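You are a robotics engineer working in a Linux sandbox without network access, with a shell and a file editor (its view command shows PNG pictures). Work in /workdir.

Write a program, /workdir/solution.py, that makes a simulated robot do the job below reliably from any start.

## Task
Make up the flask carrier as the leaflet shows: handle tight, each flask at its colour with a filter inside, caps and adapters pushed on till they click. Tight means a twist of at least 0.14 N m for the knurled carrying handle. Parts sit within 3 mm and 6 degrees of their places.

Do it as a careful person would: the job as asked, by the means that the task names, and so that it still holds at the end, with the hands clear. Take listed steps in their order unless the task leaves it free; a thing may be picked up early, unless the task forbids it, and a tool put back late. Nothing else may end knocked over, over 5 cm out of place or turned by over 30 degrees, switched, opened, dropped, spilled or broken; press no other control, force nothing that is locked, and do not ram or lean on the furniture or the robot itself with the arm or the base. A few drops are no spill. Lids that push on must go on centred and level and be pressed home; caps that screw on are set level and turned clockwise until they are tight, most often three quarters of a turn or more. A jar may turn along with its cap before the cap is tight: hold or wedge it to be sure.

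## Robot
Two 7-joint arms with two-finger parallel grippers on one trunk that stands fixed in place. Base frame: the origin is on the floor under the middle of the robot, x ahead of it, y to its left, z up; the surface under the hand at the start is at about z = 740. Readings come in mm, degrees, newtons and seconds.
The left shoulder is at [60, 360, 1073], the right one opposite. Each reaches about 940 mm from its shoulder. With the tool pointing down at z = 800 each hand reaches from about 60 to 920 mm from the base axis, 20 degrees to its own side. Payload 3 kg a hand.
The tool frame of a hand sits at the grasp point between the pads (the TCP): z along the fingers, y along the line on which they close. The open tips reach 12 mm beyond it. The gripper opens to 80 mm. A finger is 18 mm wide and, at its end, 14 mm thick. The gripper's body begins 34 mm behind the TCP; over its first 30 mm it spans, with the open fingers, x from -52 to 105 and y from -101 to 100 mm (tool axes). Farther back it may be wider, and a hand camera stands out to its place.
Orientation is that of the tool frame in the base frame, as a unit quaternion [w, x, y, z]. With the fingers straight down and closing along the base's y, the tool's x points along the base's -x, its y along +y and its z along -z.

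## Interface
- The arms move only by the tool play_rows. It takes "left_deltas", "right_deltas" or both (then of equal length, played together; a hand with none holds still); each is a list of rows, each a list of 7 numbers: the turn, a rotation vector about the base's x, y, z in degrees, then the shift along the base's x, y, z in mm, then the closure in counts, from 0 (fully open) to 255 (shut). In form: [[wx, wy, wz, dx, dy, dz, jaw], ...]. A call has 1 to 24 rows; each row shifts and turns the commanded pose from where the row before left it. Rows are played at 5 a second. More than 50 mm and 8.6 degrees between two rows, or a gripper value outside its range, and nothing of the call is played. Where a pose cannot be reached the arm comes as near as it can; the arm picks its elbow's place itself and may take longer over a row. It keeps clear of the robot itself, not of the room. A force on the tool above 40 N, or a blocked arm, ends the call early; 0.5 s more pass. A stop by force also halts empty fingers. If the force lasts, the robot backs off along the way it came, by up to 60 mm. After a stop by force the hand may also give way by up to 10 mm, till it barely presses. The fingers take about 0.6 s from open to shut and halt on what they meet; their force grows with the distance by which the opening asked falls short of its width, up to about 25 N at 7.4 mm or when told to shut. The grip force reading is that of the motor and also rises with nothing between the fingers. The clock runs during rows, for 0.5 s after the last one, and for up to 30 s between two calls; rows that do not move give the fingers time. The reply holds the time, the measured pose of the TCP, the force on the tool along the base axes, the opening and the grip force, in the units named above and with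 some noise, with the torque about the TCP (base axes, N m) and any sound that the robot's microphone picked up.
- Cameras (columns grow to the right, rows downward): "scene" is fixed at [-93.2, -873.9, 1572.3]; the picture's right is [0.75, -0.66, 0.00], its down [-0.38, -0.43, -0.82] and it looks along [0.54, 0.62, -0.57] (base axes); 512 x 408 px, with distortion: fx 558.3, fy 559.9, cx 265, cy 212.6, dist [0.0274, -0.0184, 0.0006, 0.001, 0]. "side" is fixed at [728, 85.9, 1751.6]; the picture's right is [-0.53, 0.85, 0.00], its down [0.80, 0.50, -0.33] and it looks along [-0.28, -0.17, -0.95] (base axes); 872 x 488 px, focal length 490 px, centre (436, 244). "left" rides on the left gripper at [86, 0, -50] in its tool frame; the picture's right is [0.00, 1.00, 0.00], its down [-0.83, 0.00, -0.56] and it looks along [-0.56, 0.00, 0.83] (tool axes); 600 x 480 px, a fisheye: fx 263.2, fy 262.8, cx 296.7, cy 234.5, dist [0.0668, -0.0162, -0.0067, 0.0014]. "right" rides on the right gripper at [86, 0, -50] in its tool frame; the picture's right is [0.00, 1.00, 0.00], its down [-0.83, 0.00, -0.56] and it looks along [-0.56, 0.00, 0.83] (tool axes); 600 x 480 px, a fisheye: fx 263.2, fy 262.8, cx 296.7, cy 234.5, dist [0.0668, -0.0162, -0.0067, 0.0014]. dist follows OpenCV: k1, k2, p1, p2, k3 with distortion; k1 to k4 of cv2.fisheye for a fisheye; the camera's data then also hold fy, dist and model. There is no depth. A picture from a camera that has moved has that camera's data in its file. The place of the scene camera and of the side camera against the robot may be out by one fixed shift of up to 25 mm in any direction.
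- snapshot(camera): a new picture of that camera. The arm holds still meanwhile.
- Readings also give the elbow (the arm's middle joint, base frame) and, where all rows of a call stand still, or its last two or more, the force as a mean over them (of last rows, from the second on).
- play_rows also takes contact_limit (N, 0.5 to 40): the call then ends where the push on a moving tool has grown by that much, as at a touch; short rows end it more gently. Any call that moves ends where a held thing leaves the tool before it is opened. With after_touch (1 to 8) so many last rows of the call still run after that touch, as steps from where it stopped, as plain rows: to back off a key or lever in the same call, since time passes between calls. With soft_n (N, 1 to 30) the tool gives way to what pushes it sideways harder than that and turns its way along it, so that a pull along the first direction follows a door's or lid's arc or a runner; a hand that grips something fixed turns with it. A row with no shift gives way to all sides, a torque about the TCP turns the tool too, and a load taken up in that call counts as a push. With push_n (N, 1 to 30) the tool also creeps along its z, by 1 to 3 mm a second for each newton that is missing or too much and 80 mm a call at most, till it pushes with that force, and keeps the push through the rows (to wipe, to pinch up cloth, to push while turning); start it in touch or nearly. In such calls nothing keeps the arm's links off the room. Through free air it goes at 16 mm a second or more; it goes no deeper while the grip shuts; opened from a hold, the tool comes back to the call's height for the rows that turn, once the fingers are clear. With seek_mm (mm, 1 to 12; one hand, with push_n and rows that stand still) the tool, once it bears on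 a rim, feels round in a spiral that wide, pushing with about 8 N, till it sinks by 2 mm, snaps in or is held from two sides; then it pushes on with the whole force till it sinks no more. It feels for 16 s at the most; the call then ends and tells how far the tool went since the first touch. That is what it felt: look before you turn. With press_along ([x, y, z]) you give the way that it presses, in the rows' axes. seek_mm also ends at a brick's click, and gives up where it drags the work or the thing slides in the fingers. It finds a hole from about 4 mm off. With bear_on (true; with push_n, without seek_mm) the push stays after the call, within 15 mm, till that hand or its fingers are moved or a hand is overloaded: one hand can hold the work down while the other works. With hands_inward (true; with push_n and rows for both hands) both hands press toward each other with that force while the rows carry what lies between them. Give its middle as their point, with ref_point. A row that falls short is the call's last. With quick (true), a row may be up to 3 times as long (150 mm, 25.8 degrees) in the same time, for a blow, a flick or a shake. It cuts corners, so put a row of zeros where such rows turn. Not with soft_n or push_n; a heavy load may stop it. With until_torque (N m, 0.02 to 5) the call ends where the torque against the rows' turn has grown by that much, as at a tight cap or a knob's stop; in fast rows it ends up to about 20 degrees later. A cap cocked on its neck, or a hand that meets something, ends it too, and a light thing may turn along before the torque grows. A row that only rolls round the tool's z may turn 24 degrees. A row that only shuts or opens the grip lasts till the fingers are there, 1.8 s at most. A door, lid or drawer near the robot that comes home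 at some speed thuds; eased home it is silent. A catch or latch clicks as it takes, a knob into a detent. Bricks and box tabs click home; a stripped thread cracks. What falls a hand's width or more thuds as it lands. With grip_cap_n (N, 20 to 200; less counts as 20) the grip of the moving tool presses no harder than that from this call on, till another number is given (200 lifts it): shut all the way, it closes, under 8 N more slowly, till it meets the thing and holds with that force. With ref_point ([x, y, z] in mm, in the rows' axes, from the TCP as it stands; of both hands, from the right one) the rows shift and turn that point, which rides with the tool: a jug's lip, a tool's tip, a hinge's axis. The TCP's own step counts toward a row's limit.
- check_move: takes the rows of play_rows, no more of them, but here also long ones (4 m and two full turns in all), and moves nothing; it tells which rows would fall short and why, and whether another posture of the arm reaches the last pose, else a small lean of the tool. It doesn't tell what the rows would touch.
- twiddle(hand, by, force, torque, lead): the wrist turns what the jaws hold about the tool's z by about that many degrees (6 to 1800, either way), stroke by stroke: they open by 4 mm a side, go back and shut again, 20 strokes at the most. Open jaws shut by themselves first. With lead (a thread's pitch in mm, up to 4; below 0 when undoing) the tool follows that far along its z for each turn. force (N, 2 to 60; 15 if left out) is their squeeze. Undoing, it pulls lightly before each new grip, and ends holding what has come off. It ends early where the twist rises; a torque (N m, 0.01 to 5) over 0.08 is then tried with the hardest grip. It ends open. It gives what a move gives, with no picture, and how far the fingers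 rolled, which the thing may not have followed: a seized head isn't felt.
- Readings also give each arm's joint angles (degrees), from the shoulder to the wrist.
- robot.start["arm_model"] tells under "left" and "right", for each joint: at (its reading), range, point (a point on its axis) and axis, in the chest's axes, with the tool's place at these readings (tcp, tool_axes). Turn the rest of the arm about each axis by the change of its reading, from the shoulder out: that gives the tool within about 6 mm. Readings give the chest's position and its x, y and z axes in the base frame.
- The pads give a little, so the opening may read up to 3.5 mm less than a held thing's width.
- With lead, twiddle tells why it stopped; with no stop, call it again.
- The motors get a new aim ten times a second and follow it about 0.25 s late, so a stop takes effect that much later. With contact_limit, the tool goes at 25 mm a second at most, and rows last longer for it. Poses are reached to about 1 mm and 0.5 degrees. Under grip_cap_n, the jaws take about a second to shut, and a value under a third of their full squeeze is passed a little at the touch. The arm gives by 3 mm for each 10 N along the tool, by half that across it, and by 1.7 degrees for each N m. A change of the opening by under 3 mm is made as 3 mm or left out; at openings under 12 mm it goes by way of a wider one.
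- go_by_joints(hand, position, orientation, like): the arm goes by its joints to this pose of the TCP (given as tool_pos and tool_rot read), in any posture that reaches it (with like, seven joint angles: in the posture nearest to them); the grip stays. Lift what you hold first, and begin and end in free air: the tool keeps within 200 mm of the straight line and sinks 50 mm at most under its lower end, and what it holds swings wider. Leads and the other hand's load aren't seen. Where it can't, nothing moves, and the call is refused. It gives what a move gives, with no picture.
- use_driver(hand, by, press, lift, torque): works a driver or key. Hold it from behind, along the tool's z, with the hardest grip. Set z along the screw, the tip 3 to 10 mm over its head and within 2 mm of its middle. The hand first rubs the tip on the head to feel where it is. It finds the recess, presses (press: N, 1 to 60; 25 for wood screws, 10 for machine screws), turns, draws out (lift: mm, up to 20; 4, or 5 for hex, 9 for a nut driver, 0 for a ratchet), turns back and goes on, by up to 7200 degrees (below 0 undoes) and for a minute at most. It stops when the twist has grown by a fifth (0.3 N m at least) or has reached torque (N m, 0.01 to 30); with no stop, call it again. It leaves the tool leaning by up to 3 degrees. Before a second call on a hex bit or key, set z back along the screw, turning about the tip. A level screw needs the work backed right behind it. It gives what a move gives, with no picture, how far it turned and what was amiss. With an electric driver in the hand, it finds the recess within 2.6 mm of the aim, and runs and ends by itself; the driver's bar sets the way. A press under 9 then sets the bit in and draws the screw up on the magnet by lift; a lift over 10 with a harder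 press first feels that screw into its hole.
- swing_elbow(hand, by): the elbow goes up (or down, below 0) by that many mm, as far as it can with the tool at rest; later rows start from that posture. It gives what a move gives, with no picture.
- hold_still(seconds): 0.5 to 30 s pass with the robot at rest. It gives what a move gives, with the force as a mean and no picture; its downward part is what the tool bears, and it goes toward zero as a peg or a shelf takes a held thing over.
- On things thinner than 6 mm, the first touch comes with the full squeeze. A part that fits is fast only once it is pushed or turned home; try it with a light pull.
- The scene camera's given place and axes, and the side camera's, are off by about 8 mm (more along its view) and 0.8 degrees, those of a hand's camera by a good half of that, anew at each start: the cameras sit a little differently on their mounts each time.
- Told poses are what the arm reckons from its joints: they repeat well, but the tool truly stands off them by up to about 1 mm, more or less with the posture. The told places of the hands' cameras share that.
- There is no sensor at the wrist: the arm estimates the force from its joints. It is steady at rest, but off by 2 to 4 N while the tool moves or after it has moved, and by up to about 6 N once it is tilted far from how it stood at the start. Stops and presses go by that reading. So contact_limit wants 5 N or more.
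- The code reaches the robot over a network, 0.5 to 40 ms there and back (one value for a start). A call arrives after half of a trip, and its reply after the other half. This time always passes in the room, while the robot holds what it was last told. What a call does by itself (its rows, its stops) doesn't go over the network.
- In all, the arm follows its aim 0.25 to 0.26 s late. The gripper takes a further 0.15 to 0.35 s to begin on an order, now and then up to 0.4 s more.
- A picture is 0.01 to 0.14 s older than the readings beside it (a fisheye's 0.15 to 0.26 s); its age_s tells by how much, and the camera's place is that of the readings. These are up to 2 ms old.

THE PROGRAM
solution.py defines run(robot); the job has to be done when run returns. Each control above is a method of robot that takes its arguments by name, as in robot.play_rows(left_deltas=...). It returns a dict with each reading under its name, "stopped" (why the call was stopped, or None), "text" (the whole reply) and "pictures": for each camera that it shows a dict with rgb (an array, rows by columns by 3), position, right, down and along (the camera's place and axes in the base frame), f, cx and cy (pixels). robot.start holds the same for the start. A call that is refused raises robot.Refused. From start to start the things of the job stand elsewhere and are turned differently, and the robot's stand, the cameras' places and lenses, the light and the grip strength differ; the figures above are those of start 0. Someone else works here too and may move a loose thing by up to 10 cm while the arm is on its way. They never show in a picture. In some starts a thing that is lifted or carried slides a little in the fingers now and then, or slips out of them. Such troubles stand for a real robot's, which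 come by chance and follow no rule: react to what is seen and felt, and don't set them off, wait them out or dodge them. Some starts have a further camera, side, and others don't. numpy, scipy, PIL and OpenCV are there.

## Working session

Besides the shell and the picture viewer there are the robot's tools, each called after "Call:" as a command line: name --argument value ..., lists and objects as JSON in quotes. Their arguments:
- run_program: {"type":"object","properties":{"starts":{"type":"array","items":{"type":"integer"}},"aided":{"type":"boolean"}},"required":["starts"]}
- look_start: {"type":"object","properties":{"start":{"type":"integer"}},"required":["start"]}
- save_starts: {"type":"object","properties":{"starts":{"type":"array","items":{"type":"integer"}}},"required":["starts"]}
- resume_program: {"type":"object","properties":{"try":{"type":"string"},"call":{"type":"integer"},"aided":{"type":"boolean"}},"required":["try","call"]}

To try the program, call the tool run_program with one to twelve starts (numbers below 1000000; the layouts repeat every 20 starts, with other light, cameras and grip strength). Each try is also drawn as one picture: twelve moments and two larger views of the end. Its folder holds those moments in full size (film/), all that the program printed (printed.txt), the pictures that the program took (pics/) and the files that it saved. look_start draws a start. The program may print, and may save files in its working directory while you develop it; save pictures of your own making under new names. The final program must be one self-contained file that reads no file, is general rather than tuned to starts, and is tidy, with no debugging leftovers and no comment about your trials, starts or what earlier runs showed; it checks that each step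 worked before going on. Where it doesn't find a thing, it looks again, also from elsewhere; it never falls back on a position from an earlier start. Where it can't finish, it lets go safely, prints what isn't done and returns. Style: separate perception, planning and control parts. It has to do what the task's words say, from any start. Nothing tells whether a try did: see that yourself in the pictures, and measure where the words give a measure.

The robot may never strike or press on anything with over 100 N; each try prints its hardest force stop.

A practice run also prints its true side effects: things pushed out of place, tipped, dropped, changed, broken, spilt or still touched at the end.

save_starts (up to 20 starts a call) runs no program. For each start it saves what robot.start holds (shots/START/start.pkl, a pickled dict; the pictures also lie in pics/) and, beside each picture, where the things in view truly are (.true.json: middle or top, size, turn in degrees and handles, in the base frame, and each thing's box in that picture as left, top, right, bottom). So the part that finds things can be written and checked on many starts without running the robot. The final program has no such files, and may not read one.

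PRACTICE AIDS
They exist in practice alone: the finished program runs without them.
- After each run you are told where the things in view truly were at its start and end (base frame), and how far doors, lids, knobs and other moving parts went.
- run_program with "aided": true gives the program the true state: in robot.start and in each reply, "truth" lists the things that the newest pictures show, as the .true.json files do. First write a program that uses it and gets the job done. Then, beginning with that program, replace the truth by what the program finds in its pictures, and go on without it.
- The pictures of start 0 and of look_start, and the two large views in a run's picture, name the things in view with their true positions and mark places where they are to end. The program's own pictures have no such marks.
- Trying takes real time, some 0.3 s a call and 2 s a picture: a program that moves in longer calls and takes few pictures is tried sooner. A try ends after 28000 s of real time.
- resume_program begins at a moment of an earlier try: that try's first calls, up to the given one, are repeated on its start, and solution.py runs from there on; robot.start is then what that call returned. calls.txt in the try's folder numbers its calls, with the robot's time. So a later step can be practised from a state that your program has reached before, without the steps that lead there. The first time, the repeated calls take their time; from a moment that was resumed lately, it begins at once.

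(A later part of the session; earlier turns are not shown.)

Call:
resume_program --try "015_start2" --call 527 --aided true

```text
start 2: the program ran to its end; ended at 1907 s after 699 calls; force stops 0; side effects: fl tube0 is still touched; picture: runs/016_start2/film.png
truly, at the start (base frame, mm): flask carrier middle [633.0, -36.0, 758.0], turned 28.0 degrees; red-taped flask middle [755.0, 207.0, 799.0], turned -100.0 degrees; white filter insert middle [545.0, -269.0, 753.0], turned -90.0 degrees; blue-taped flask middle [690.0, 219.0, 799.0], turned -100.0 degrees; white filter insert middle [545.0, -340.0, 753.0], turned -90.0 degrees; yellow-taped flask middle [740.0, 125.0, 799.0], turned -100.0 degrees; white filter insert middle [623.0, -239.0, 753.0], turned 100.0 degrees; green-taped flask middle [675.0, 137.0, 799.0], turned -100.0 degrees; white filter insert middle [622.0, -302.0, 753.0], turned -112.0 degrees; knurled carrying handle middle [762.0, -305.0, 824.0], turned -90.0 degrees; brown rubber cap middle [554.0, 244.0, 769.0], turned -100.0 degrees; angled steel adapter middle [722.0, -223.0, 751.0], turned 95.0 degrees; brown rubber cap middle [517.0, 114.0, 767.0], turned 134.0 degrees; angled steel adapter middle [680.0, -347.0, 790.0], turned -90.0 degrees; brown rubber cap middle [625.0, 283.0, 767.0], turned -97.0 degrees; angled steel adapter middle [807.0, -239.0, 749.0], turned -160.0 degrees
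truly, at the end (base frame, mm): flask carrier middle [632.0, -35.0, 758.0], turned 28.0 degrees; red-taped flask middle [537.0, -85.0, 801.0], turned -103.0 degrees; blue-taped flask middle [590.0, -58.0, 801.0], turned 143.0 degrees; yellow-taped flask middle [674.0, -13.0, 801.0], turned -133.0 degrees; green-taped flask middle [727.0, 16.0, 801.0], turned -101.0 degrees; knurled carrying handle middle [632.0, -35.0, 834.0], turned -62.0 degrees; brown rubber cap middle [590.0, -58.0, 863.0], turned 153.0 degrees; angled steel adapter middle [383.0, -524.0, 1076.0], turned 101.0 degrees; brown rubber cap middle [727.0, 16.0, 863.0], turned 4.0 degrees; angled steel adapter middle [529.0, -69.0, 911.0], turned 27.0 degrees; brown rubber cap middle [674.0, -13.0, 863.0], turned -69.0 degrees; angled steel adapter middle [582.0, -42.0, 911.0], turned 25.0 degrees; brown rubber cap middle [537.0, -85.0, 863.0], turned -119.0 degrees; angled steel adapter middle [665.0, 2.0, 911.0], turned 30.0 degrees
adapter at blue: the hand touched 3 mm early
adapter at yellow: the part slipped out of the hand
adapter at yellow: it has shifted in the hand
adapter at yellow: it has shifted in the hand
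adapter at green: it stuck 19 mm above its seat
adapter at green: it stuck 19 mm above its seat
adapter at green: it stuck 19 mm above its seat
adapter at green: it stuck 19 mm above its seat
adapter at green: it stuck 19 mm above its seat
adapter at green: it stuck 18 mm above its seat
adapter at green: it stuck 18 mm above its seat
adapter at green: it stuck 18 mm above its seat
adapter at green: it stuck 18 mm above its seat
adapter at green: it stuck 18 mm above its seat
adapter at green: it stuck 18 mm above its seat
adapter at green: it stuck 18 mm above its seat
adapter at green: it stuck 18 mm above its seat
Stopping: the adapter at green could not be put in place
Not done: adapter at green
```

```bash
cd /workdir; grep -v "in hand\|carrier True" runs/016_start2/debug.txt | cut -c1-230 | sed -n 7,175p
```

```text
   #527 t788 == state 0: adapter at red
   #527 t788 choose 3.9s right tilt 25 pt [ 0.  0. 44.] depth 0.0 open 30.0 yaw 0 lean 21 cost 3.1
   #530 t800 confirm True q 0.44 at [ 679.7 -347.   788.6] tilt 4.7 | err [-1.3 -0.  -1.4] true tilt 4
   #538 t810 took w 11.6 F 43.0 right tilt 25 pt [ 0.  0. 44.] depth 0.0 open 30.0 yaw 0 lean 20 cost 2.9
   #543 t816 held q 0.66 moved [-1.7  0.1 -0.5] at [525.9 -70.  975.8] tilt 1.4 | err [-0.1  0.   0.8] true tilt 1
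   #543 t816 support cap q 0.49 at [534.8 -84.7 862.7] tilt 0.0
   #545 t818 held q 0.66 moved [0.  0.3 0.1] at [526.4 -69.5 941.9] tilt 0.7 | err [-0.6  0.5 -0.1] true tilt 2
   #545 t818 support cap q 0.62 at [534.8 -84.6 862.7] tilt 0.1
   #568 t858 [play_rows] stopped=None heard=snap
   #572 t863 lower 1.5 True 932.4:0 930.1:0 929.4:4 929.3:8 929.2:11 929.4:6 925.1:-1 923.8:1 922.0:5 919.2:4 916.9:8 916.8:11 916.5:13 916.0:15 915.5:15 914.8:17 914.0:18 910.1:13* 910.0:12 909.9:14 909.5:17 909.9:7 F [ 3.2 -0.8 
   #576 t868    NEW POS angled steel adapter [529. -70. 911.] yaw 27.0 tilt 1
   #576 t868 seated adapter True q 0.56 dz -0.1 yaw -0.9 true -0.6 at [527.4 -68.3 909.9] tilt 0.2 | err [-1.6  1.7 -1.1] true tilt 1
   #576 t868 == state 1: adapter at blue
   #576 t868 choose 3.3s right tilt 90 pt [ 0.  0. 12.] depth 7.5 open 19.0 yaw 120 lean 3 cost 28.7
   #580 t877 confirm True q 0.49 at [ 806.7 -238.6  749.1] tilt 88.0 | err [-0.3  0.4  0.1] true tilt 92
adapter at blue: the hand touched 3 mm early
   #588 t887 == state 2: adapter at blue
   #592 t894 discover adapter True 3 3s
   #592 t894 choose 6.5s right tilt 90 pt [ 0. 23. 70.] depth 4 open 30.0 yaw 75 lean 4 cost 33.1
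   #596 t906 confirm True q 0.49 at [ 806.3 -238.9  749.6] tilt 89.9 | err [-0.7  0.1  0.6] true tilt 92
   #604 t916 took w 11.2 F 42.6 right tilt 90 pt [ 0. 23. 70.] depth 4 open 30.0 yaw 75 lean 3 cost 32.4
   #608 t918 held q 0.57 moved [0.2 0.3 1.5] at [ 806.4 -239.3  802.2] tilt 86.1 | err [ 0.4 -0.3 -0.8] true tilt 92
   #608 t918 hand_over False 0.0s
   #612 t927 let lie at [ 648.6 -458.4  752.4] tilt 90.0
   #612 t927 set_down True 0.3s at [ 648.6 -458.4  752.4] tilt 90.0
   #612 t927 == state 3: adapter at blue
   #612 t927 choose 3.2s right tilt 90 pt [ 0.  0. 12.] depth 4 open 30.0 yaw 45 lean 0 cost 16.1
   #614 t932    NEW POS angled steel adapter [ 650. -461.  749.] yaw 128.0 tilt 92
   #616 t935 confirm True q 0.46 at [ 649.8 -461.5  750. ] tilt 89.1 | err [-0.2 -0.5  1. ] true tilt 92
   #624 t945 took w 11.2 F 43.3 right tilt 90 pt [ 0.  0. 12.] depth 4 open 30.0 yaw 47 lean 1 cost 16.6
   #628 t947 held q 0.32 moved [-0.7 -0.   3.3] at [ 649.8 -461.2  800.8] tilt 91.4 | err [-0.2 -0.2 -2.2] true tilt 92
   #634 t958 held q 0.48 moved [ 0.7  0.  -3. ] at [ 514.2   -7.2 1001. ] tilt 63.2 | err [-0.8 -1.2 -0. ] true tilt 63
   #637 t960 held q 0.53 moved [-0.1  0.  -0.1] at [ 514.3   -7.2 1001.1] tilt 63.2 | err [-0.7 -1.2  0.1] true tilt 63
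   #643 t968 took w 11.6 F 42.8 left tilt 25 pt [ 0.  0. 44.] depth 0.0 open 30.0 yaw -5 lean 52 cost 8.4
   #646 t972 hand_over True 0.8s
   #646 t972 == state 4: adapter at blue
   #650 t984 held q 0.62 moved [-0.   0.5 -0. ] at [579.8 -43.1 974.7] tilt 0.3 | err [-1.2 -0.1 -0.3] true tilt 1
   #650 t984 support cap q 0.46 at [587.6 -58.8 862.7] tilt 0.0 | err [-1.4 -0.8 -0.3] true tilt 0
   #652 t985 held q 0.64 moved [-0.  0. -0.] at [579.2 -43.4 942.4] tilt 0.3 | err [-1.8 -0.4  0.4] true tilt 0
   #652 t985 support cap q 0.48 at [587.3 -58.2 862.8] tilt 0.1 | err [-1.7 -0.2 -0.2] true tilt 0
   #670 t1005 [play_rows] stopped=None heard=snap
   #674 t1010 lower 0.8 True 934.2:-1 932.1:-1 930.0:-0 928.1:-1 926.0:-0 924.3:-1 922.6:3 918.0:2 916.6:6 915.6:9 915.3:10 915.2:11 914.7:14 910.6:8* 910.5:11 910.5:12 910.4:14 910.4:7 F [-0.5  1.2  6.8]
   #678 t1014    NEW POS angled steel adapter [582. -42. 911.] yaw 26.0 tilt 0
   #678 t1014 seated adapter True q 0.53 dz 0.1 yaw -1.9 true -1.8 at [579.9 -42.5 910.2] tilt 0.1 | err [-2.1 -0.5 -0.8] true tilt 0
   #678 t1014 == state 5: adapter at yellow
   #678 t1014 choose 3.6s right tilt -90 pt [ 0.  0. 12.] depth 7.5 open 19.0 yaw 59 lean 3 cost 39.4
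   #686 t1036 confirm True q 0.46 at [ 780.1 -374.9  750.2] tilt 88.8
   #688 t1040 confirm True q 0.45 at [ 780.2 -374.5  748.1] tilt 90.9
   #690 t1044 confirm True q 0.42 at [ 780.  -374.1  747.9] tilt 91.4
   #698 t1055 took w 11.2 F 43.5 right tilt -90 pt [ 0.  0. 12.] depth 7.5 open 19.0 yaw 60 lean 5 cost 38.1
   #702 t1057 held q 0.70 moved [-0.1  0.  -1.4] at [ 780.1 -374.6  803.8] tilt 90.8
   #702 t1057 hand_over False 0.0s
   #704 t1062 [play_rows] stopped=stopped in row 4 (right hand): the held thing left the tool; the commanded pose is now the measured one heard=None
adapter at yellow: the part slipped out of the hand
   #705 t1063 == state 6: adapter at yellow
   #711 t1072 discover adapter True 2 5s
   #711 t1072 choose 7.4s right tilt 90 pt [ 0.  0. 12.] depth 6 open 30.0 yaw -171 lean 3 cost 23.7
   #716 t1091 confirm True q 0.38 at [ 695.8 -467.3  749.5] tilt 91.9
   #724 t1101 took w 11.2 F 43.1 right tilt 90 pt [ 0.  0. 12.] depth 6 open 30.0 yaw -171 lean 3 cost 22.0
   #728 t1103 held q 0.37 moved [-1.  -0.   1.3] at [ 694.6 -466.8  802.2] tilt 91.9
   #734 t1117 held q 0.54 moved [-0.2  0.4 -0.2] at [ 517.3    4.4 1009.6] tilt 46.3
   #737 t1118 held q 0.58 moved [-0.   0.1 -0. ] at [ 517.2    4.4 1009.7] tilt 46.5
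   #745 t1128 took w 11.6 F 42.9 left tilt -15 pt [ 0.  0. 43.] depth 0.0 open 30.0 yaw -159 lean 48 cost 14.5
   #748 t1131 hand_over True 0.8s
   #748 t1131 == state 7: adapter at yellow
   #751 t1140 held q 0.56 moved [-0.   0.   0.3] at [664.9   2.1 974.9] tilt 0.3
   #751 t1140 support cap q 0.44 at [673.1 -14.7 862.7] tilt 0.0 | err [-0.9 -1.7 -0.3] true tilt 0
adapter at yellow: it has shifted in the hand
   #752 t1142 == state 8: adapter at yellow
   #753 t1142 held q 0.53 moved [-0.2  0.  -0.1] at [ 664.7    1.8 1014.9] tilt 0.3
   #753 t1142 hand_over False 0.0s
   #753 t1142 set_down False 0.0s False
   #758 t1152 held q 0.46 moved [0.  0.3 0.3] at [ 485.2   14.3 1040. ] tilt 40.7
   #761 t1153 held q 0.45 moved [-0.2  0.1  0.2] at [ 485.3   14.3 1039.7] tilt 40.5
   #769 t1163 took w 11.2 F 43.2 right tilt 90 pt [ 0.  0. 12.] depth 0 open 30.0 yaw 90 lean 51 cost 2.3
   #772 t1166 hand_over True 0.9s
   #772 t1166 == state 9: adapter at yellow
   #773 t1166 held q 0.45 moved [-0.9 -0.1  1.2] at [ 485.1   15.7 1039.6] tilt 40.2
   #779 t1176 held q 0.51 moved [0.2 0.6 0.5] at [ 485.9   -7.2 1018. ] tilt 40.0
   #782 t1177 held q 0.54 moved [0.  0.2 0. ] at [ 485.7   -7.2 1018. ] tilt 39.9
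   #790 t1187 took w 11.6 F 43.3 left tilt -15 pt [ 0.  0. 43.] depth 0.0 open 30.0 yaw 15 lean 49 cost 11.8
   #793 t1190 hand_over True 0.7s
   #793 t1190 == state 10: adapter at yellow
   #796 t1199 held q 0.45 moved [0.1 0.1 0.4] at [665.1   0.2 974.7] tilt 0.8
   #796 t1199 support cap q 0.45 at [673.1 -14.8 862.7] tilt 0.0 | err [-0.9 -1.8 -0.3] true tilt 0
   #798 t1200 held q 0.51 moved [ 0.1 -0.1  0.1] at [664.6   1.2 941.7] tilt 0.2
   #798 t1200 support cap q 0.47 at [673.2 -14.7 862.6] tilt 0.0 | err [-0.8 -1.7 -0.4] true tilt 0
adapter at yellow: it has shifted in the hand
   #799 t1202 == state 11: adapter at yellow
   #800 t1202 held q 0.51 moved [0.1 0.2 0.2] at [664.5   1.1 981.9] tilt 0.3
   #800 t1202 hand_over False 0.0s
   #800 t1202 set_down False 0.0s False
   #805 t1211 held q 0.50 moved [0.1 0.2 0.1] at [ 495.2   16.7 1042.8] tilt 39.7
   #808 t1212 held q 0.48 moved [-0.   0.5  0.2] at [ 495.    17.  1042.4] tilt 39.5
   #816 t1222 took w 11.2 F 42.7 right tilt 90 pt [ 0.  0. 12.] depth 0 open 30.0 yaw 58 lean 51 cost 2.1
   #819 t1226 hand_over True 0.9s
   #819 t1226 == state 12: adapter at yellow
   #820 t1226 held q 0.37 moved [0.  0.3 0.7] at [ 494.9   17.6 1042. ] tilt 39.7
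   #826 t1236 held q 0.49 moved [-0.1 -0.6 -0.9] at [ 487.6   -8.6 1019.5] tilt 40.5
   #829 t1237 held q 0.48 moved [-0.1 -0.   0. ] at [ 487.6   -8.6 1019.5] tilt 40.6
   #837 t1247 took w 11.6 F 42.7 left tilt -15 pt [ 0.  0. 43.] depth 0.0 open 30.0 yaw 27 lean 53 cost 11.6
   #840 t1250 hand_over True 0.7s
   #840 t1250 == state 13: adapter at yellow
   #843 t1259 held q 0.53 moved [-0.  -0.4 -0. ] at [665.    1.7 974.9] tilt 0.2
   #843 t1259 support cap q 0.46 at [673.1 -15.  862.6] tilt 0.0 | err [-0.9 -2.  -0.4] true tilt 0
   #845 t1260 held q 0.55 moved [ 0.  -0.   0.1] at [665.4  -0.1 942.1] tilt 0.1
   #845 t1260 support cap q 0.47 at [673.4 -14.6 862.6] tilt 0.0 | err [-0.6 -1.6 -0.4] true tilt 0
   #863 t1280 [play_rows] stopped=None heard=snap
   #867 t1285 lower 1.4 True 933.9:-0 931.7:0 929.6:-0 927.4:-1 925.4:-1 923.9:0 922.1:4 918.8:1 916.8:3 915.3:8 914.9:9 914.8:11 914.2:12 910.6:7* 910.5:9 910.4:12 910.4:14 910.4:7 F [0.9 1.3 7.2]
   #871 t1290 seated adapter True q 0.49 dz 0.2 yaw 0.9 true -2.9 at [665.    0.7 910.3] tilt 0.2
   #871 t1290 == state 14: adapter at green
   #871 t1290 choose 1.7s right tilt 90 pt [ 0.  8. 55.] depth 11.5 open 30.0 yaw -13 lean 8 cost 41.7
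   #876 t1302 confirm True q 0.50 at [ 721.6 -223.2  751.8] tilt 98.4 | err [-0.4 -0.2  0.8] true tilt 100
   #878 t1306 confirm True q 0.52 at [ 722. -224.  751.] tilt 98.4 | err [-0. -1.  0.] true tilt 100
   #880 t1308 confirm True q 0.51 at [ 722.  -224.   750.7] tilt 97.4 | err [ 0.  -1.  -0.3] true tilt 100
   #888 t1320 took w 11.2 F 43.1 right tilt 90 pt [ 0. 16. 63.] depth 11.5 open 30.0 yaw -11 lean 15 cost 42.4
   #893 t1325 let lie at [ 727.4 -185.   751.2] tilt 98.0 | err [ 6.4 39.  -0.8] true tilt 100
   #893 t1325 == state 15: adapter at green
   #893 t1325 choose 0.8s right tilt 90 pt [ 0.  0. 12.] depth 6 open 30.0 yaw 30 lean 8 cost 30.6
   #895 t1328    NEW POS angled steel adapter [ 727. -188.  749.] yaw 110.0 tilt 92
   #897 t1331 confirm True q 0.37 at [ 726.5 -187.   751.8] tilt 96.4 | err [-0.5  1.   2.8] true tilt 92
   #905 t1342 took w 11.2 F 42.8 right tilt 90 pt [ 0.  0. 12.] depth 6 open 30.0 yaw 28 lean 6 cost 30.2
   #909 t1344 held q 0.31 moved [ 0.6 -0.3  1.4] at [ 726.4 -187.6  804.8] tilt 94.3 | err [-0.6  0.4  1.8] true tilt 92
   #909 t1344 hand_over False 0.0s
   #913 t1353 let lie at [ 540.6 -308.2  763.7] tilt 89.6
   #913 t1353 set_down True 0.8s at [ 540.6 -308.2  763.7] tilt 89.6
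   #913 t1353 == state 16: adapter at green
   #913 t1353 choose 0.2s left tilt 110 pt [ 0.  0. 12.] depth 0 open 30.0 yaw 3 lean 23 cost 21.7
   #916 t1360    NEW POS angled steel adapter [ 542. -306.  755.] yaw 86.0 tilt 92
   #918 t1363 confirm True q 0.39 at [ 539.9 -305.5  761.1] tilt 92.8 | err [-2.1  0.5  6.1] true tilt 92
   #923 t1371 took w 10.8 F 42.6 left tilt 110 pt [ 0.  0. 12.] depth 0 open 30.0 yaw 5 lean 19 cost 21.3
   #927 t1373 held q 0.14 moved [-2.1 -0.2 -3.5] at [ 540.8 -305.3  819.6] tilt 97.7 | err [-1.2  0.7  8.6] true tilt 91
   #933 t1385 held q 0.34 moved [ 4.7 -0.   3.1] at [ 486.8   10.6 1001.4] tilt 63.1 | err [3.8 3.6 1.4] true tilt 51
   #936 t1387 held q 0.56 moved [-0.5  0.3 -0.6] at [ 487.2   10.6 1002.1] tilt 63.1 | err [4.2 3.6 2.1] true tilt 51
   #944 t1397 took w 12.0 F 42.8 right tilt -25 pt [ 0.  0. 44.] depth 0.0 open 30.0 yaw -29 lean 72 cost 12.1
   #948 t1402 hand_over True 0.8s
   #948 t1402 == state 17: adapter at green
   #951 t1411 held q 0.89 moved [ 3.5 -2.9 -2.2] at [714.4  29.3 978.2] tilt 3.5 | err [-0.6  2.3 -0.8] true tilt 4
   #951 t1411 support cap q 0.44 at [726.9  13.8 862.6] tilt 0.0 | err [-0.1 -0.2 -0.4] true tilt 0
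   #953 t1413 held q 0.82 moved [-0.  0. -0.] at [719.1  29.1 942.7] tilt 0.1 | err [ 0.1  3.1 -0.3] true tilt 6
   #953 t1413 support cap q 0.38 at [726.4  14.1 862.6] tilt 0.0 | err [-0.6  0.1 -0.4] true tilt 0
   #968 t1445 lower 18.9 False 932.4:-1 929.9:-1 927.8:-1 926.8:1 926.6:5 926.4:7 926.3:10 926.4:7 926.3:8 926.3:5 F [0.9 2.2 4.8]
adapter at green: it stuck 19 mm above its seat
   #969 t1446 == state 18: adapter at green
   #971 t1447 held q 0.90 moved [ 0.  -0.   0.2] at [718.1  30.5 974.9] tilt 0.4 | err [ 0.1  2.5 -0.1] true tilt 6
   #971 t1447 support cap q 0.45 at [726.3  15.5 862.6] tilt 0.0 | err [-0.7 -0.5 -0.4] true tilt 0
   #973 t1449 held q 0.87 moved [0.  0.1 0. ] at [718.6  31.1 942.2] tilt 0.3 | err [-0.4  2.1 -0.8] true tilt 5
   #973 t1449 support cap q 0.37 at [726.5  15.2 862.6] tilt 0.1 | err [-0.5 -0.8 -0.4] true tilt 0
   #990 t1483 lower 18.8 False 932.4:1 931.0:1 928.8:1 927.1:1 926.9:4 926.8:7 926.6:11 926.6:5 926.5:8 926.4:9 926.3:10 926.2:7 F [ 0.3 -0.2  7.2]
adapter at green: it stuck 19 mm above its seat
   #992 t1486 == state 19: adapter at green
   #994 t1487 held q 0.81 moved [0. 0. 0.] at [718.9  31.4 974.7] tilt 0.1 | err [-0.1  2.4 -0.3] true tilt 6
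   #994 t1487 support cap q 0.43 at [726.7  15.8 862.6] tilt 0.1 | err [-0.3 -0.2 -0.4] true tilt 0
   #996 t1488 held q 0.89 moved [ 0. -0. -0.] at [718.4  31.2 941.9] tilt 0.2 | err [-0.6  2.2 -0.1] true tilt 6
   #996 t1488 support cap q 0.39 at [726.9  15.6 862.6] tilt 0.1 | err [-0.1 -0.4 -0.4] true tilt 0
   #1011 t1521 lower 18.8 False 931.9:1 930.0:1 927.3:1 926.8:4 926.7:8 926.6:10 926.7:5 926.5:8 926.3:11 926.3:8 F [-0.2 -0.4  8.1]
adapter at green: it stuck 19 mm above its seat
   #1013 t1523 == state 20: adapter at green
   #1015 t1524 held q 0.84 moved [ 0.  -0.   0.1] at [719.   31.5 975. ] tilt 0.1 | err [-0.   2.5 -1. ] true tilt 6
   #1015 t1524 support cap q 0.45 at [727.2  15.  862.6] tilt 0.1 | err [ 0.2 -1.  -0.4] true tilt 0
   #1017 t1526 held q 0.85 moved [-0.   0.  -0.1] at [718.7  30.4 941.7] tilt 0.1 | err [-0.3  2.4 -0.3] true tilt 6
   #1017 t1526 support cap q 0.39 at [726.6  15.5 862.6] tilt 0.2 | err [-0.4 -0.5 -0.4] true tilt 0
   #1031 t1558 lower 18.5 False 931.7:0 930.8:0 928.6:0 926.8:0 926.6:4 926.5:7 926.4:9 926.4:11 926.2:6 926.1:9 926.1:10 926.1:7 F [0.7 0.2 7.4]
adapter at green: it stuck 19 mm above its seat
   #1032 t1559 == state 21: adapter at green
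   #1034 t1560 held q 0.84 moved [0.1 0.  0.2] at [718.3  31.6 975.2] tilt 0.1 | err [-0.7  2.6 -0.8] true tilt 6
   #1034 t1560 support cap q 0.41 at [726.4  15.6 862.6] tilt 0.2 | err [-0.6 -0.4 -0.4] true tilt 0
   #1036 t1562 held q 0.84 moved [-0.  -0.1 -0.1] at [717.8  31.6 941.4] tilt 0.3 | err [-0.2  2.6 -0.6] true tilt 6
   #1036 t1562 support cap q 0.38 at [726.4  15.2 862.6] tilt 0.2 | err [-0.6 -0.8 -0.4] true tilt 0
```

```bash
cd /workdir && wc -l src/*.py && cat src/a_geometry.py src/b_models.py
```

```text
   104 src/a_geometry.py
   321 src/b_models.py
   355 src/c_perception.py
   211 src/d_scene.py
   387 src/e_planning.py
   197 src/f_control.py
   385 src/g_job.py
   154 src/z_debug.py
  2114 total
"""Makes up the flask carrier: handle, flasks, filters, caps and adapters, in the leaflet's order.

Lengths are in mm, angles in degrees, forces in N. A pose is a 4 x 4 matrix in the base frame.
The file has five parts: geometry and models, perception, planning, control, and the job itself.
"""
import heapq
import itertools
from dataclasses import dataclass

import cv2
import numpy as np
from scipy.spatial import cKDTree
from scipy.spatial.transform import Rotation, Slerp

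# ======================================================================================
# Geometry
# ======================================================================================

X, Y, Z = np.eye(3)
DOWN = np.diag([-1.0, 1.0, -1.0])  # the tool pointing down, with its camera toward the robot


def unit(v):
    return v / (np.linalg.norm(v, axis=-1, keepdims=True) + 1e-12)


def turn(axis, degrees):
    return cv2.Rodrigues(np.asarray(axis, float) * np.radians(degrees))[0]


def rotation_vector(R):
    return Rotation.from_matrix(R).as_rotvec(degrees=True)


def angle_between(a, b):
    return np.degrees(np.arctan2(np.linalg.norm(np.cross(a, b), axis=-1), np.sum(a * b, axis=-1)))


def swing(a, b):
    """The least rotation that takes direction a to direction b."""
    return turn(unit(np.cross(a, b)), angle_between(a, b))


def heading(v):
    return np.degrees(np.arctan2(v[..., 1], v[..., 0]))


def wrap(degrees, middle=0.0):
    return (degrees - middle + 180) % 360 - 180 + middle


def pose(position=(0, 0, 0), R=np.eye(3)):
    T = np.eye(4)
    T[:3, :3], T[:3, 3] = R, position
    return T


def inverse(T):
    return np.linalg.inv(T)


def rigid(T):
    """The true pose that is nearest to a slightly stretched one."""
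    left, _, right = np.linalg.svd(T[:3, :3])
    return pose(T[:3, 3], left @ right)


def apply(T, points):
    return points @ T[:3, :3].T + T[:3, 3]


def shifted(T, by):
    return pose(T[:3, 3] + by, T[:3, :3])


def close(A, B, mm, degrees):
    return np.linalg.norm(A[:3, 3] - B[:3, 3]) < mm and np.linalg.norm(rotation_vector(A[:3, :3] @ B[:3, :3].T)) < degrees


def twist(step):
    """The pose given by a shift (first three numbers) and a rotation vector (last three)."""
    return pose(step[:3], turn(step[3:], 1.0))


def spread(start, end, spacing):
    """Evenly spread points between two ends, each in the middle of its stretch."""
    count = max(1, round(float(np.linalg.norm(end - start)) / spacing))
    return start + (np.arange(count)[:, None] + 0.5) / count * (end - start)


def spokes(axis, radius, spacing):
    """Unit vectors round an axis whose ends lie about so far apart on a circle of this radius."""
    count = max(8, round(2 * np.pi * radius / spacing))
    angles = (np.arange(count)[:, None] + 0.5) * 2 * np.pi / count
    first = unit(np.cross(axis, X if abs(axis[0]) < 0.9 else Y))
    return np.cos(angles) * first + np.sin(angles) * np.cross(axis, first)


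def grid(low, high, spacing):
    """All points of a regular grid that fills a rectangle."""
    axes = [np.arange(a, b + spacing / 2, spacing) for a, b in zip(low, high)]
    return np.stack(np.meshgrid(*axes, indexing="ij"), -1).reshape(-1, len(axes))


# ======================================================================================
# Models of the things and of the hand
# ======================================================================================

TABLE_Z = 740.0
SHEET = 6.0  # thickness of the mat and of the tray
COLOURS = ("red", "blue", "yellow", "green")
WELL_X = dict(zip(COLOURS, (-108.0, -48.0, 48.0, 108.0)))  # along the carrier


class Rod:
    """A cylinder from a to b. Rims says which of its ends show as edges."""

    def __init__(self, a, b, radius, finish=None, rims=(True, True)):
        self.a, self.b = (np.array(p, float) if np.ndim(p) else p * Z for p in (a, b))
        self.radius, self.finish, self.rims = radius, finish, rims
        self.axis, self.length = unit(self.b - self.a), np.linalg.norm(self.b - self.a)

    def creases(self, spacing):
        return [Ring(end, self.radius, self.axis).creases(spacing)[0]
                for end, shown in zip((self.a, self.b), self.rims) if shown]

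    def outline(self, eye, spacing, streaks):
        """The two lines along which the sight from the eye grazes the wall."""
        middle = spread(self.a, self.b, spacing)
        toward = eye - self.a - (eye - self.a) @ self.axis * self.axis
        cosine = self.radius / max(np.linalg.norm(toward), self.radius)
        front, side = unit(toward) * cosine, np.cross(self.axis, unit(toward)) * np.sqrt(1 - cosine ** 2)
        along = np.broadcast_to(self.axis, middle.shape)
        lines = [front - side, front + side]
        if streaks and self.finish == "polished":
            lines += [unit(unit(toward) + across * side) for across in (-0.6, 0, 0.6)]
        return [(middle + self.radius * line, along) for line in lines]

    def skin(self, spacing):
        out = spokes(self.axis, self.radius, spacing)
        wall = spread(self.a, self.b, spacing)[:, None] + self.radius * out
        ends = [end + r * spokes(self.axis, r, spacing) for end in (self.a, self.b)
                for r in np.arange(self.radius, 1, -spacing)]
        return np.vstack([wall.reshape(-1, 3)] + ends)

    def holds(self, points):
        along = (points - self.a) @ self.axis
        off_axis = np.linalg.norm(points - self.a - along[:, None] * self.axis, axis=1)
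        return (along > 0) & (along < self.length) & (off_axis < self.radius)

    def hides(self, eye, points, inset):
        """Whether the rod, made smaller by the inset, lies between the eye and each point."""
        ray, origin = points - eye, eye - self.a
        ray_z, origin_z = ray @ self.axis + 1e-9, origin @ self.axis
        a = np.sum(ray * ray, axis=1) - ray_z ** 2 + 1e-9
        b = ray @ origin - ray_z * origin_z
        square = b * b - a * (origin @ origin - origin_z ** 2 - (self.radius - inset) ** 2)
        root = np.sqrt(np.maximum(square, 0))
        ends = (inset - origin_z) / ray_z, (self.length - inset - origin_z) / ray_z
        enter = np.maximum(np.maximum((-b - root) / a, np.minimum(*ends)), 0)
        leave = np.minimum(np.minimum((-b + root) / a, np.maximum(*ends)), 1)
        return enter < leave


class Box:
    """A box along the axes of its thing. Of its edges, those round the top are looked for."""

    finish = None

    def __init__(self, xs, ys, zs):
        self.low, self.high = np.sort(np.array([xs, ys, zs], float), axis=1).T

    def creases(self, spacing):
        (x0, y0, _), (x1, y1, z) = self.low, self.high
        corners = np.array([[x0, y0, z], [x1, y0, z], [x1, y1, z], [x0, y1, z]])
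        sides = [(spread(a, b, 2 * spacing), unit(b - a)) for a, b in zip(corners, np.roll(corners, -1, 0))]
        return [(points, np.broadcast_to(along, points.shape)) for points, along in sides]

    def outline(self, eye, spacing, streaks):
        return []

    def skin(self, spacing):
        axes = [np.linspace(a, b, int((b - a) / spacing) + 2) for a, b in zip(self.low, self.high)]
        points = np.stack(np.meshgrid(*axes), -1).reshape(-1, 3)
        return points[((points == self.low) | (points == self.high)).any(axis=1)]

    def holds(self, points):
        return ((points > self.low) & (points < self.high)).all(axis=1)

    def hides(self, eye, points, inset):
        ray = points - eye + 1e-9
        first, second = (self.low + inset - eye) / ray, (self.high - inset - eye) / ray
        enter = np.maximum(np.minimum(first, second).max(axis=1), 0)
        return enter < np.minimum(np.maximum(first, second).min(axis=1), 1)


class Ring:
    """A circular edge on a surface: the rim of a hole or the border of a colour."""

    def __init__(self, centre, radius, axis=Z):
        self.centre = np.array(centre, float) if np.ndim(centre) else centre * Z
        self.radius, self.axis = radius, axis

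    def creases(self, spacing):
        out = spokes(self.axis, self.radius, spacing)
        return [(self.centre + self.radius * out, np.cross(self.axis, out))]


class Shape:
    """A rigid thing in its own frame: solids, rings on them, and marks of colour as (paint, points)."""

    def __init__(self, solids, rings=(), marks=(), spacing=3.0):
        self.solids, self.marks, self.spacing = solids, marks, spacing
        self.creases = [edge for item in (*solids, *rings) for edge in item.creases(spacing)]
        self.skin = np.vstack([s.skin(1.5 * spacing) for s in solids])
        self.middle = (self.skin.min(axis=0) + self.skin.max(axis=0)) / 2
        self.reach = np.linalg.norm(self.skin - self.middle, axis=1).max()

    def hides(self, eye, points, inset=0.3, through_glass=True):
        hidden = np.zeros(len(points), bool)
        for solid in self.solids:
            if not (through_glass and solid.finish == "glass"):
                hidden |= solid.hides(eye, points, inset)
        return hidden

    def contour(self, eye, streaks=False):
        """Points on the edges that the eye sees, and the edges' directions there.

        Streaks adds the lines of light and dark that run along polished tubes.
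        """
        edges = self.creases + [edge for s in self.solids for edge in s.outline(eye, self.spacing, streaks)]
        points, directions = (np.vstack(column) for column in zip(*edges))
        seen = ~self.hides(eye, points)
        return points[seen], directions[seen]


def band(paint, radius, heights, x=0.0):
    """A mark of colour: circles of one radius at some heights."""
    return paint, np.vstack([(x, 0, z) + radius * spokes(Z, radius, 10.0) for z in heights])


def flask_shape(colour):
    return Shape([Rod(0, 48, 19.8, "glass", (False, False)), Rod(48, 73, 20),
                  Rod(73, 86, 19.8, "glass", (False, False)), Rod(93, 106, 15.5, "glass", (False, True))],
                 [Ring(106, 14)], [band(colour, 20, (54, 60, 66))])


KNEE, LEAN = 47 * Z, turn(X, -45) @ Z  # an adapter rises from its tip to the knee, then leans toward its y


def adapter_shape():
    path = [0 * Z, KNEE - 9 * Z, KNEE + 9 * LEAN, KNEE + 45.3 * LEAN]
    tube = [Rod(a, b, 6, "polished", (i == 0, False)) for i, (a, b) in enumerate(zip(path, path[1:]))]
    wall = np.vstack([spread(rod.a, rod.b, 7.0) + 6 * side for rod in tube for side in spokes(rod.axis, 6, 5.0)])
    return Shape(tube + [Rod(path[-1], KNEE + 48.5 * LEAN, 9.7, "polished")], marks=[("warm", wall)], spacing=2.5)


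CARRIER = Shape([Box((-142, 142), (-33.2, 33.2), (0, 36))],
                [Ring((x, 0, 36.3), r) for x in WELL_X.values() for r in (21.5, 26.5)] + [Ring(36, 5.2)],
                [band("pale " + colour, 24.5, [36.3], x) for colour, x in WELL_X.items()], spacing=4.0)
ADAPTER_HOLES = [np.array((x, y, SHEET)) for x in (11.0, 73.0) for y in (-42.0, 42.0)]  # their floors, on the tray
HANDLE_HOLE = np.array((112.0, 0.0, 12.0))
TRAY = Shape([Box((-133, 133), (-73.5, 73.5), (0, SHEET)), Box((-7, 127), (-60, 60), (SHEET, 26))],
             [Ring(hole + 20 * Z, 7) for hole in ADAPTER_HOLES], spacing=3.5)
MAT = Shape([Box((-134, 134), (-79, 79), (0, SHEET))],
            marks=[("mat", grid((-120, -70, SHEET), (120, 70, SHEET), 35.0))], spacing=4.0)
LEAFLET = Shape([Box((0, 297), (-210, 210), (-3, 0))], marks=[("warm", grid((15, -195, 0), (150, 195, 0), 26.0))],
                spacing=6.0)
HANDLE = Shape([Rod(0, 14, 3.8), Rod(14, 18, 7.8), Rod(18, 123, 4.8, None, (False, False)),
                Rod(123, 143.5, 12.8), Rod(125, 141.5, 14.5, None, (False, False))],
               marks=[band("black", 14.5, (128, 138)), band("black", 8, [143.5])])
FLASKS = {colour: flask_shape(colour) for colour in COLOURS}
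FILTER = Shape([Rod(0, 7.5, 13, None, (False, False)), Rod(7.5, 15, 15)], [Ring(15, 11)],
               [band("white", 13, [15]), band("white", 13, [7.5])], spacing=2.5)
CAP = Shape([Rod(0, 26.5, 23.6), Rod(26.5, 45.3, 11.6)], [Ring(45.3, 6.8)],
            [band("brown", 23.6, (8, 20)), band("brown", 18, [26.5]), band("brown", 11.6, [37])])
ADAPTER = adapter_shape()
FLANGE = Shape(ADAPTER.solids[-1:], spacing=1.5)
END_FOR_END = pose(KNEE) @ pose(R=turn(unit(LEAN - Z), 180)) @ pose(-KNEE)  # only the flange tells these two apart
HAND_BODY = [Box((-22, 22), (-102, 102), (-45, -34)), Box((-31, 31), (-102, 102), (-100, -45)),
             Box((-52, -30), (-20, 20), (-88, -44)), Box((25, 80), (-14, 14), (-102, -68)),
             Box((-48, 48), (-55, 55), (-260, -97))]
HAND_CAMERA = Box((72, 112), (-22, 22), (-90, -48))
HAND_CAMERA_AT = np.array([86.0, 0.0, -50.0])


def pad_edges(opening, half=8.85, back=-5.5, tip=9.2, thick=8.4):
    """Points on the crisp edges of the two black pads, and their directions, in the tool frame."""
    lines = np.array([[(half, 1, tip), (half, thick + 2, tip)], [(-half, 0, back), (-half, thick - 1, back)],
                      [(half, thick, back + 1), (half, thick, tip - 1)],
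                      [(1 - half, thick, back), (half - 1, thick, back)]]) + opening / 2 * Y
    lines = np.vstack([lines, lines * (1, -1, 1)])
    points = np.linspace(lines[:, 0], lines[:, 1], 10, axis=1)
    return points.reshape(-1, 3), np.repeat(unit(lines[:, 1] - lines[:, 0]), 10, axis=0)


def fingers(opening):
    """Both fingers as boxes in the tool frame."""
    steps = ((9, 0, 14, (-9, 12)), (10, 2, 20, (-20, -9)), (10.5, 6, 27, (-36, -20)))
    return [Box((-half, half), (side * (opening / 2 + inner), side * (opening / 2 + outer)), zs)
            for half, inner, outer, zs in steps for side in (-1, 1)]


def yaws(step, low=0, high=360):
    return [turn(Z, angle) for angle in np.arange(low, high, step)]


def lying(tilt, step):
    return [R @ turn(Y, tilt) for R in yaws(step)]


@dataclass(frozen=True, eq=False)
class Grip:
    """A way to pinch a part round one of its axes. Tilt 0 takes it from above, 90 from the side."""
    point: np.ndarray  # on that axis, between the pads
    axis: np.ndarray
    width: float
    tilt: float
    cost: float
    spins: tuple = tuple(range(0, 360, 15))  # round the axis; at 0 the fingers close along the part's x
    depth: float = 0.0  # how far beyond the TCP the point lies

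    def tool(self, spin):
        """The tool's pose in the part's frame."""
        R = swing(Z, self.axis) @ turn(Z, spin + 90) @ turn(Y, -self.tilt) @ DOWN
        return pose(self.point - self.depth * R[:, 2], R)


def top_grips(floor, width, tilts, **options):
    """Grips from above whose fingertips end at the height of the floor."""
    def height(tilt):
        return floor + 12 * np.cos(np.radians(tilt)) + 9 * abs(np.sin(np.radians(tilt)))
    return [Grip(height(tilt) * Z, Z, width, tilt, cost, **options) for tilt, cost in tilts.items()]


def side_grips(point, axis, width, cost, spins=(0, 180), tilts=(90, 70, 110, -90, -70, -110), depths=(0, 4, 6, 7.5)):
    """Grips across an axis. With a tilt above 0 the hand's camera is on the side of the axis's start."""
    return [Grip(point, axis, width, tilt, cost + depth / 2 + abs(abs(tilt) - 90) / 8, spins, depth)
            for tilt in tilts for depth in depths]


def tip_grips(points, axis, width, spins=(0, 180)):
    """Grips with the very tips of the fingers, for a part beside which they can't go further down."""
    return [grip for point in points for grip in side_grips(point, axis, width, 0, spins, (90, -90), (10, 11.5, 13, 14.5))]


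@dataclass(frozen=True, eq=False)
class Kind:
    """A sort of part: how it looks and lies, how it may be held, and how it sits on the carrier."""
    name: str
    shape: Shape
    sure: float  # the quality from which it counts as seen
    rests: list  # groups of orientations in which it may lie, the likeliest first
    seating_grips: list  # with these it can be put in its place
    passing_grips: list  # these leave room for the other hand to take it in a seating grip
    moving_grips: list  # with these it can only be moved into the open
    seat: float  # height of its origin over the bench when in place
    entry: float  # how far above that it first meets what takes it
    fastening: str  # "rests", "clicks" or "screws"
    spare: float = 0.0  # it is let go this far above its seat
    squash: float = 0.0  # a soft part is pinched by only this share of its width, so that it stays round
    dragging_grips: list = ()  # with these it can be slid along the bench, but not lifted


LEANS = {0: 0.0, 12: 0.6, -12: 0.8, 25: 1.5, -25: 2.0, 35: 3.0, -35: 4.0, 45: 5.0, -45: 6.0}
ROLLS = tuple(base + roll for base in (90, 270) for roll in range(-30, 31, 10))
UPRIGHT = [np.eye(3)]
HANDLE_KIND = Kind("handle", HANDLE, 0.24, [lying(86, 6)], top_grips(120, 29.5, {0: 0.0}),
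                   side_grips(85 * Z, Z, 9.5, 1) + side_grips(60 * Z, Z, 9.5, 2),
                   side_grips(132 * Z, Z, 29.5, 1), 22.0, 14.0, "screws",
                   dragging_grips=tip_grips([35 * Z, 70 * Z, 105 * Z], Z, 9.5) + tip_grips([132 * Z], Z, 29.5))
FLASK_KINDS = {colour: Kind(colour + " flask", shape, 0.24, [UPRIGHT, lying(90, 10)], top_grips(94, 30.5, LEANS),
                            side_grips(45 * Z, Z, 39.5, 1) + side_grips(25 * Z, Z, 39.5, 2),
                            side_grips(70 * Z, Z, 39.5, 1), 8.0, 28.0, "rests", 0.5)
               for colour, shape in FLASKS.items()}
FILTER_KIND = Kind("filter", FILTER, 0.38, [UPRIGHT, lying(90, 20)],
                   top_grips(5.5, 29.0, {0: 0.0, 12: 1.5, -12: 1.5, 25: 3.0, -25: 3.0, 45: 6.0, -45: 6.0})
                   + top_grips(9.0, 29.0, {0: 8.0, 25: 10.0}),
                   side_grips(9 * Z, Z, 29.0, 1) + [Grip(1 * Z, Z, 28.0, 180, 1.0)], [], 106.5, 7.5, "rests", 2.5)
CAP_KIND = Kind("cap", CAP, 0.28, [UPRIGHT, lying(90, 15)], top_grips(28, 23.0, LEANS),
                side_grips(12 * Z, Z, 47.0, 1), side_grips(37 * Z, Z, 23.0, 1), 100.0, 21.5, "clicks", squash=0.1)
ADAPTER_KIND = Kind("adapter", ADAPTER, 0.26, [lying(90, 12) + lying(-90, 12)],
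                    top_grips(29, 12.0, {25: 0.0, 15: 1.0, 35: 1.0, 45: 3.0}, spins=(0,))
                    + top_grips(29, 12.0, {-25: 3.0, -15: 4.0, -35: 4.0}, spins=(180,)),
                    side_grips(12 * Z, Z, 12.0, 0, ROLLS, (90, 110)) + side_grips(6 * Z, Z, 12.0, 2, ROLLS, (90, 110)),
                    side_grips(28 * Z, Z, 12.0, 0, ROLLS) + side_grips(12 * Z, Z, 12.0, 2, ROLLS, (-90,))
                    + side_grips(KNEE + 18 * LEAN, LEAN, 12.0, 0, ROLLS) + side_grips(KNEE + 32 * LEAN, LEAN, 12.0, 1, ROLLS),
                    126.0, 20.0, "clicks",
                    dragging_grips=tip_grips([8 * Z, 22 * Z, 35 * Z], Z, 12.0, ROLLS)
                    + tip_grips([KNEE + 12 * LEAN, KNEE + 22 * LEAN, KNEE + 33 * LEAN], LEAN, 12.0, ROLLS))


def resting_up(kind, up):
    """The direction in a part's own frame, nearest to the one given, that can point up while the part lies still."""
    if kind is ADAPTER_KIND:
        return np.copysign(1, up[0]) * X
    if kind is not HANDLE_KIND and abs(up[2]) > 0.6:
        return np.sign(up[2]) * Z
    return unit(up * (1, 1, 0) + 1e-6 * X)


@dataclass(eq=False)
class Thing:
    shape: Shape
    pose: np.ndarray
    kind: Kind = None
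    in_hole: bool = False  # it stands in one of the holes of the tray's block

    @property
    def middle(self):
        return apply(self.pose, self.shape.middle)

    @property
    def skin(self):
        return apply(self.pose, self.shape.skin)

    @property
    def tilt(self):
        return angle_between(self.pose[:3, 2], Z)

    def holds(self, points):
        local = apply(inverse(self.pose), points)
        return np.any([solid.holds(local) for solid in self.shape.solids], axis=0)
```

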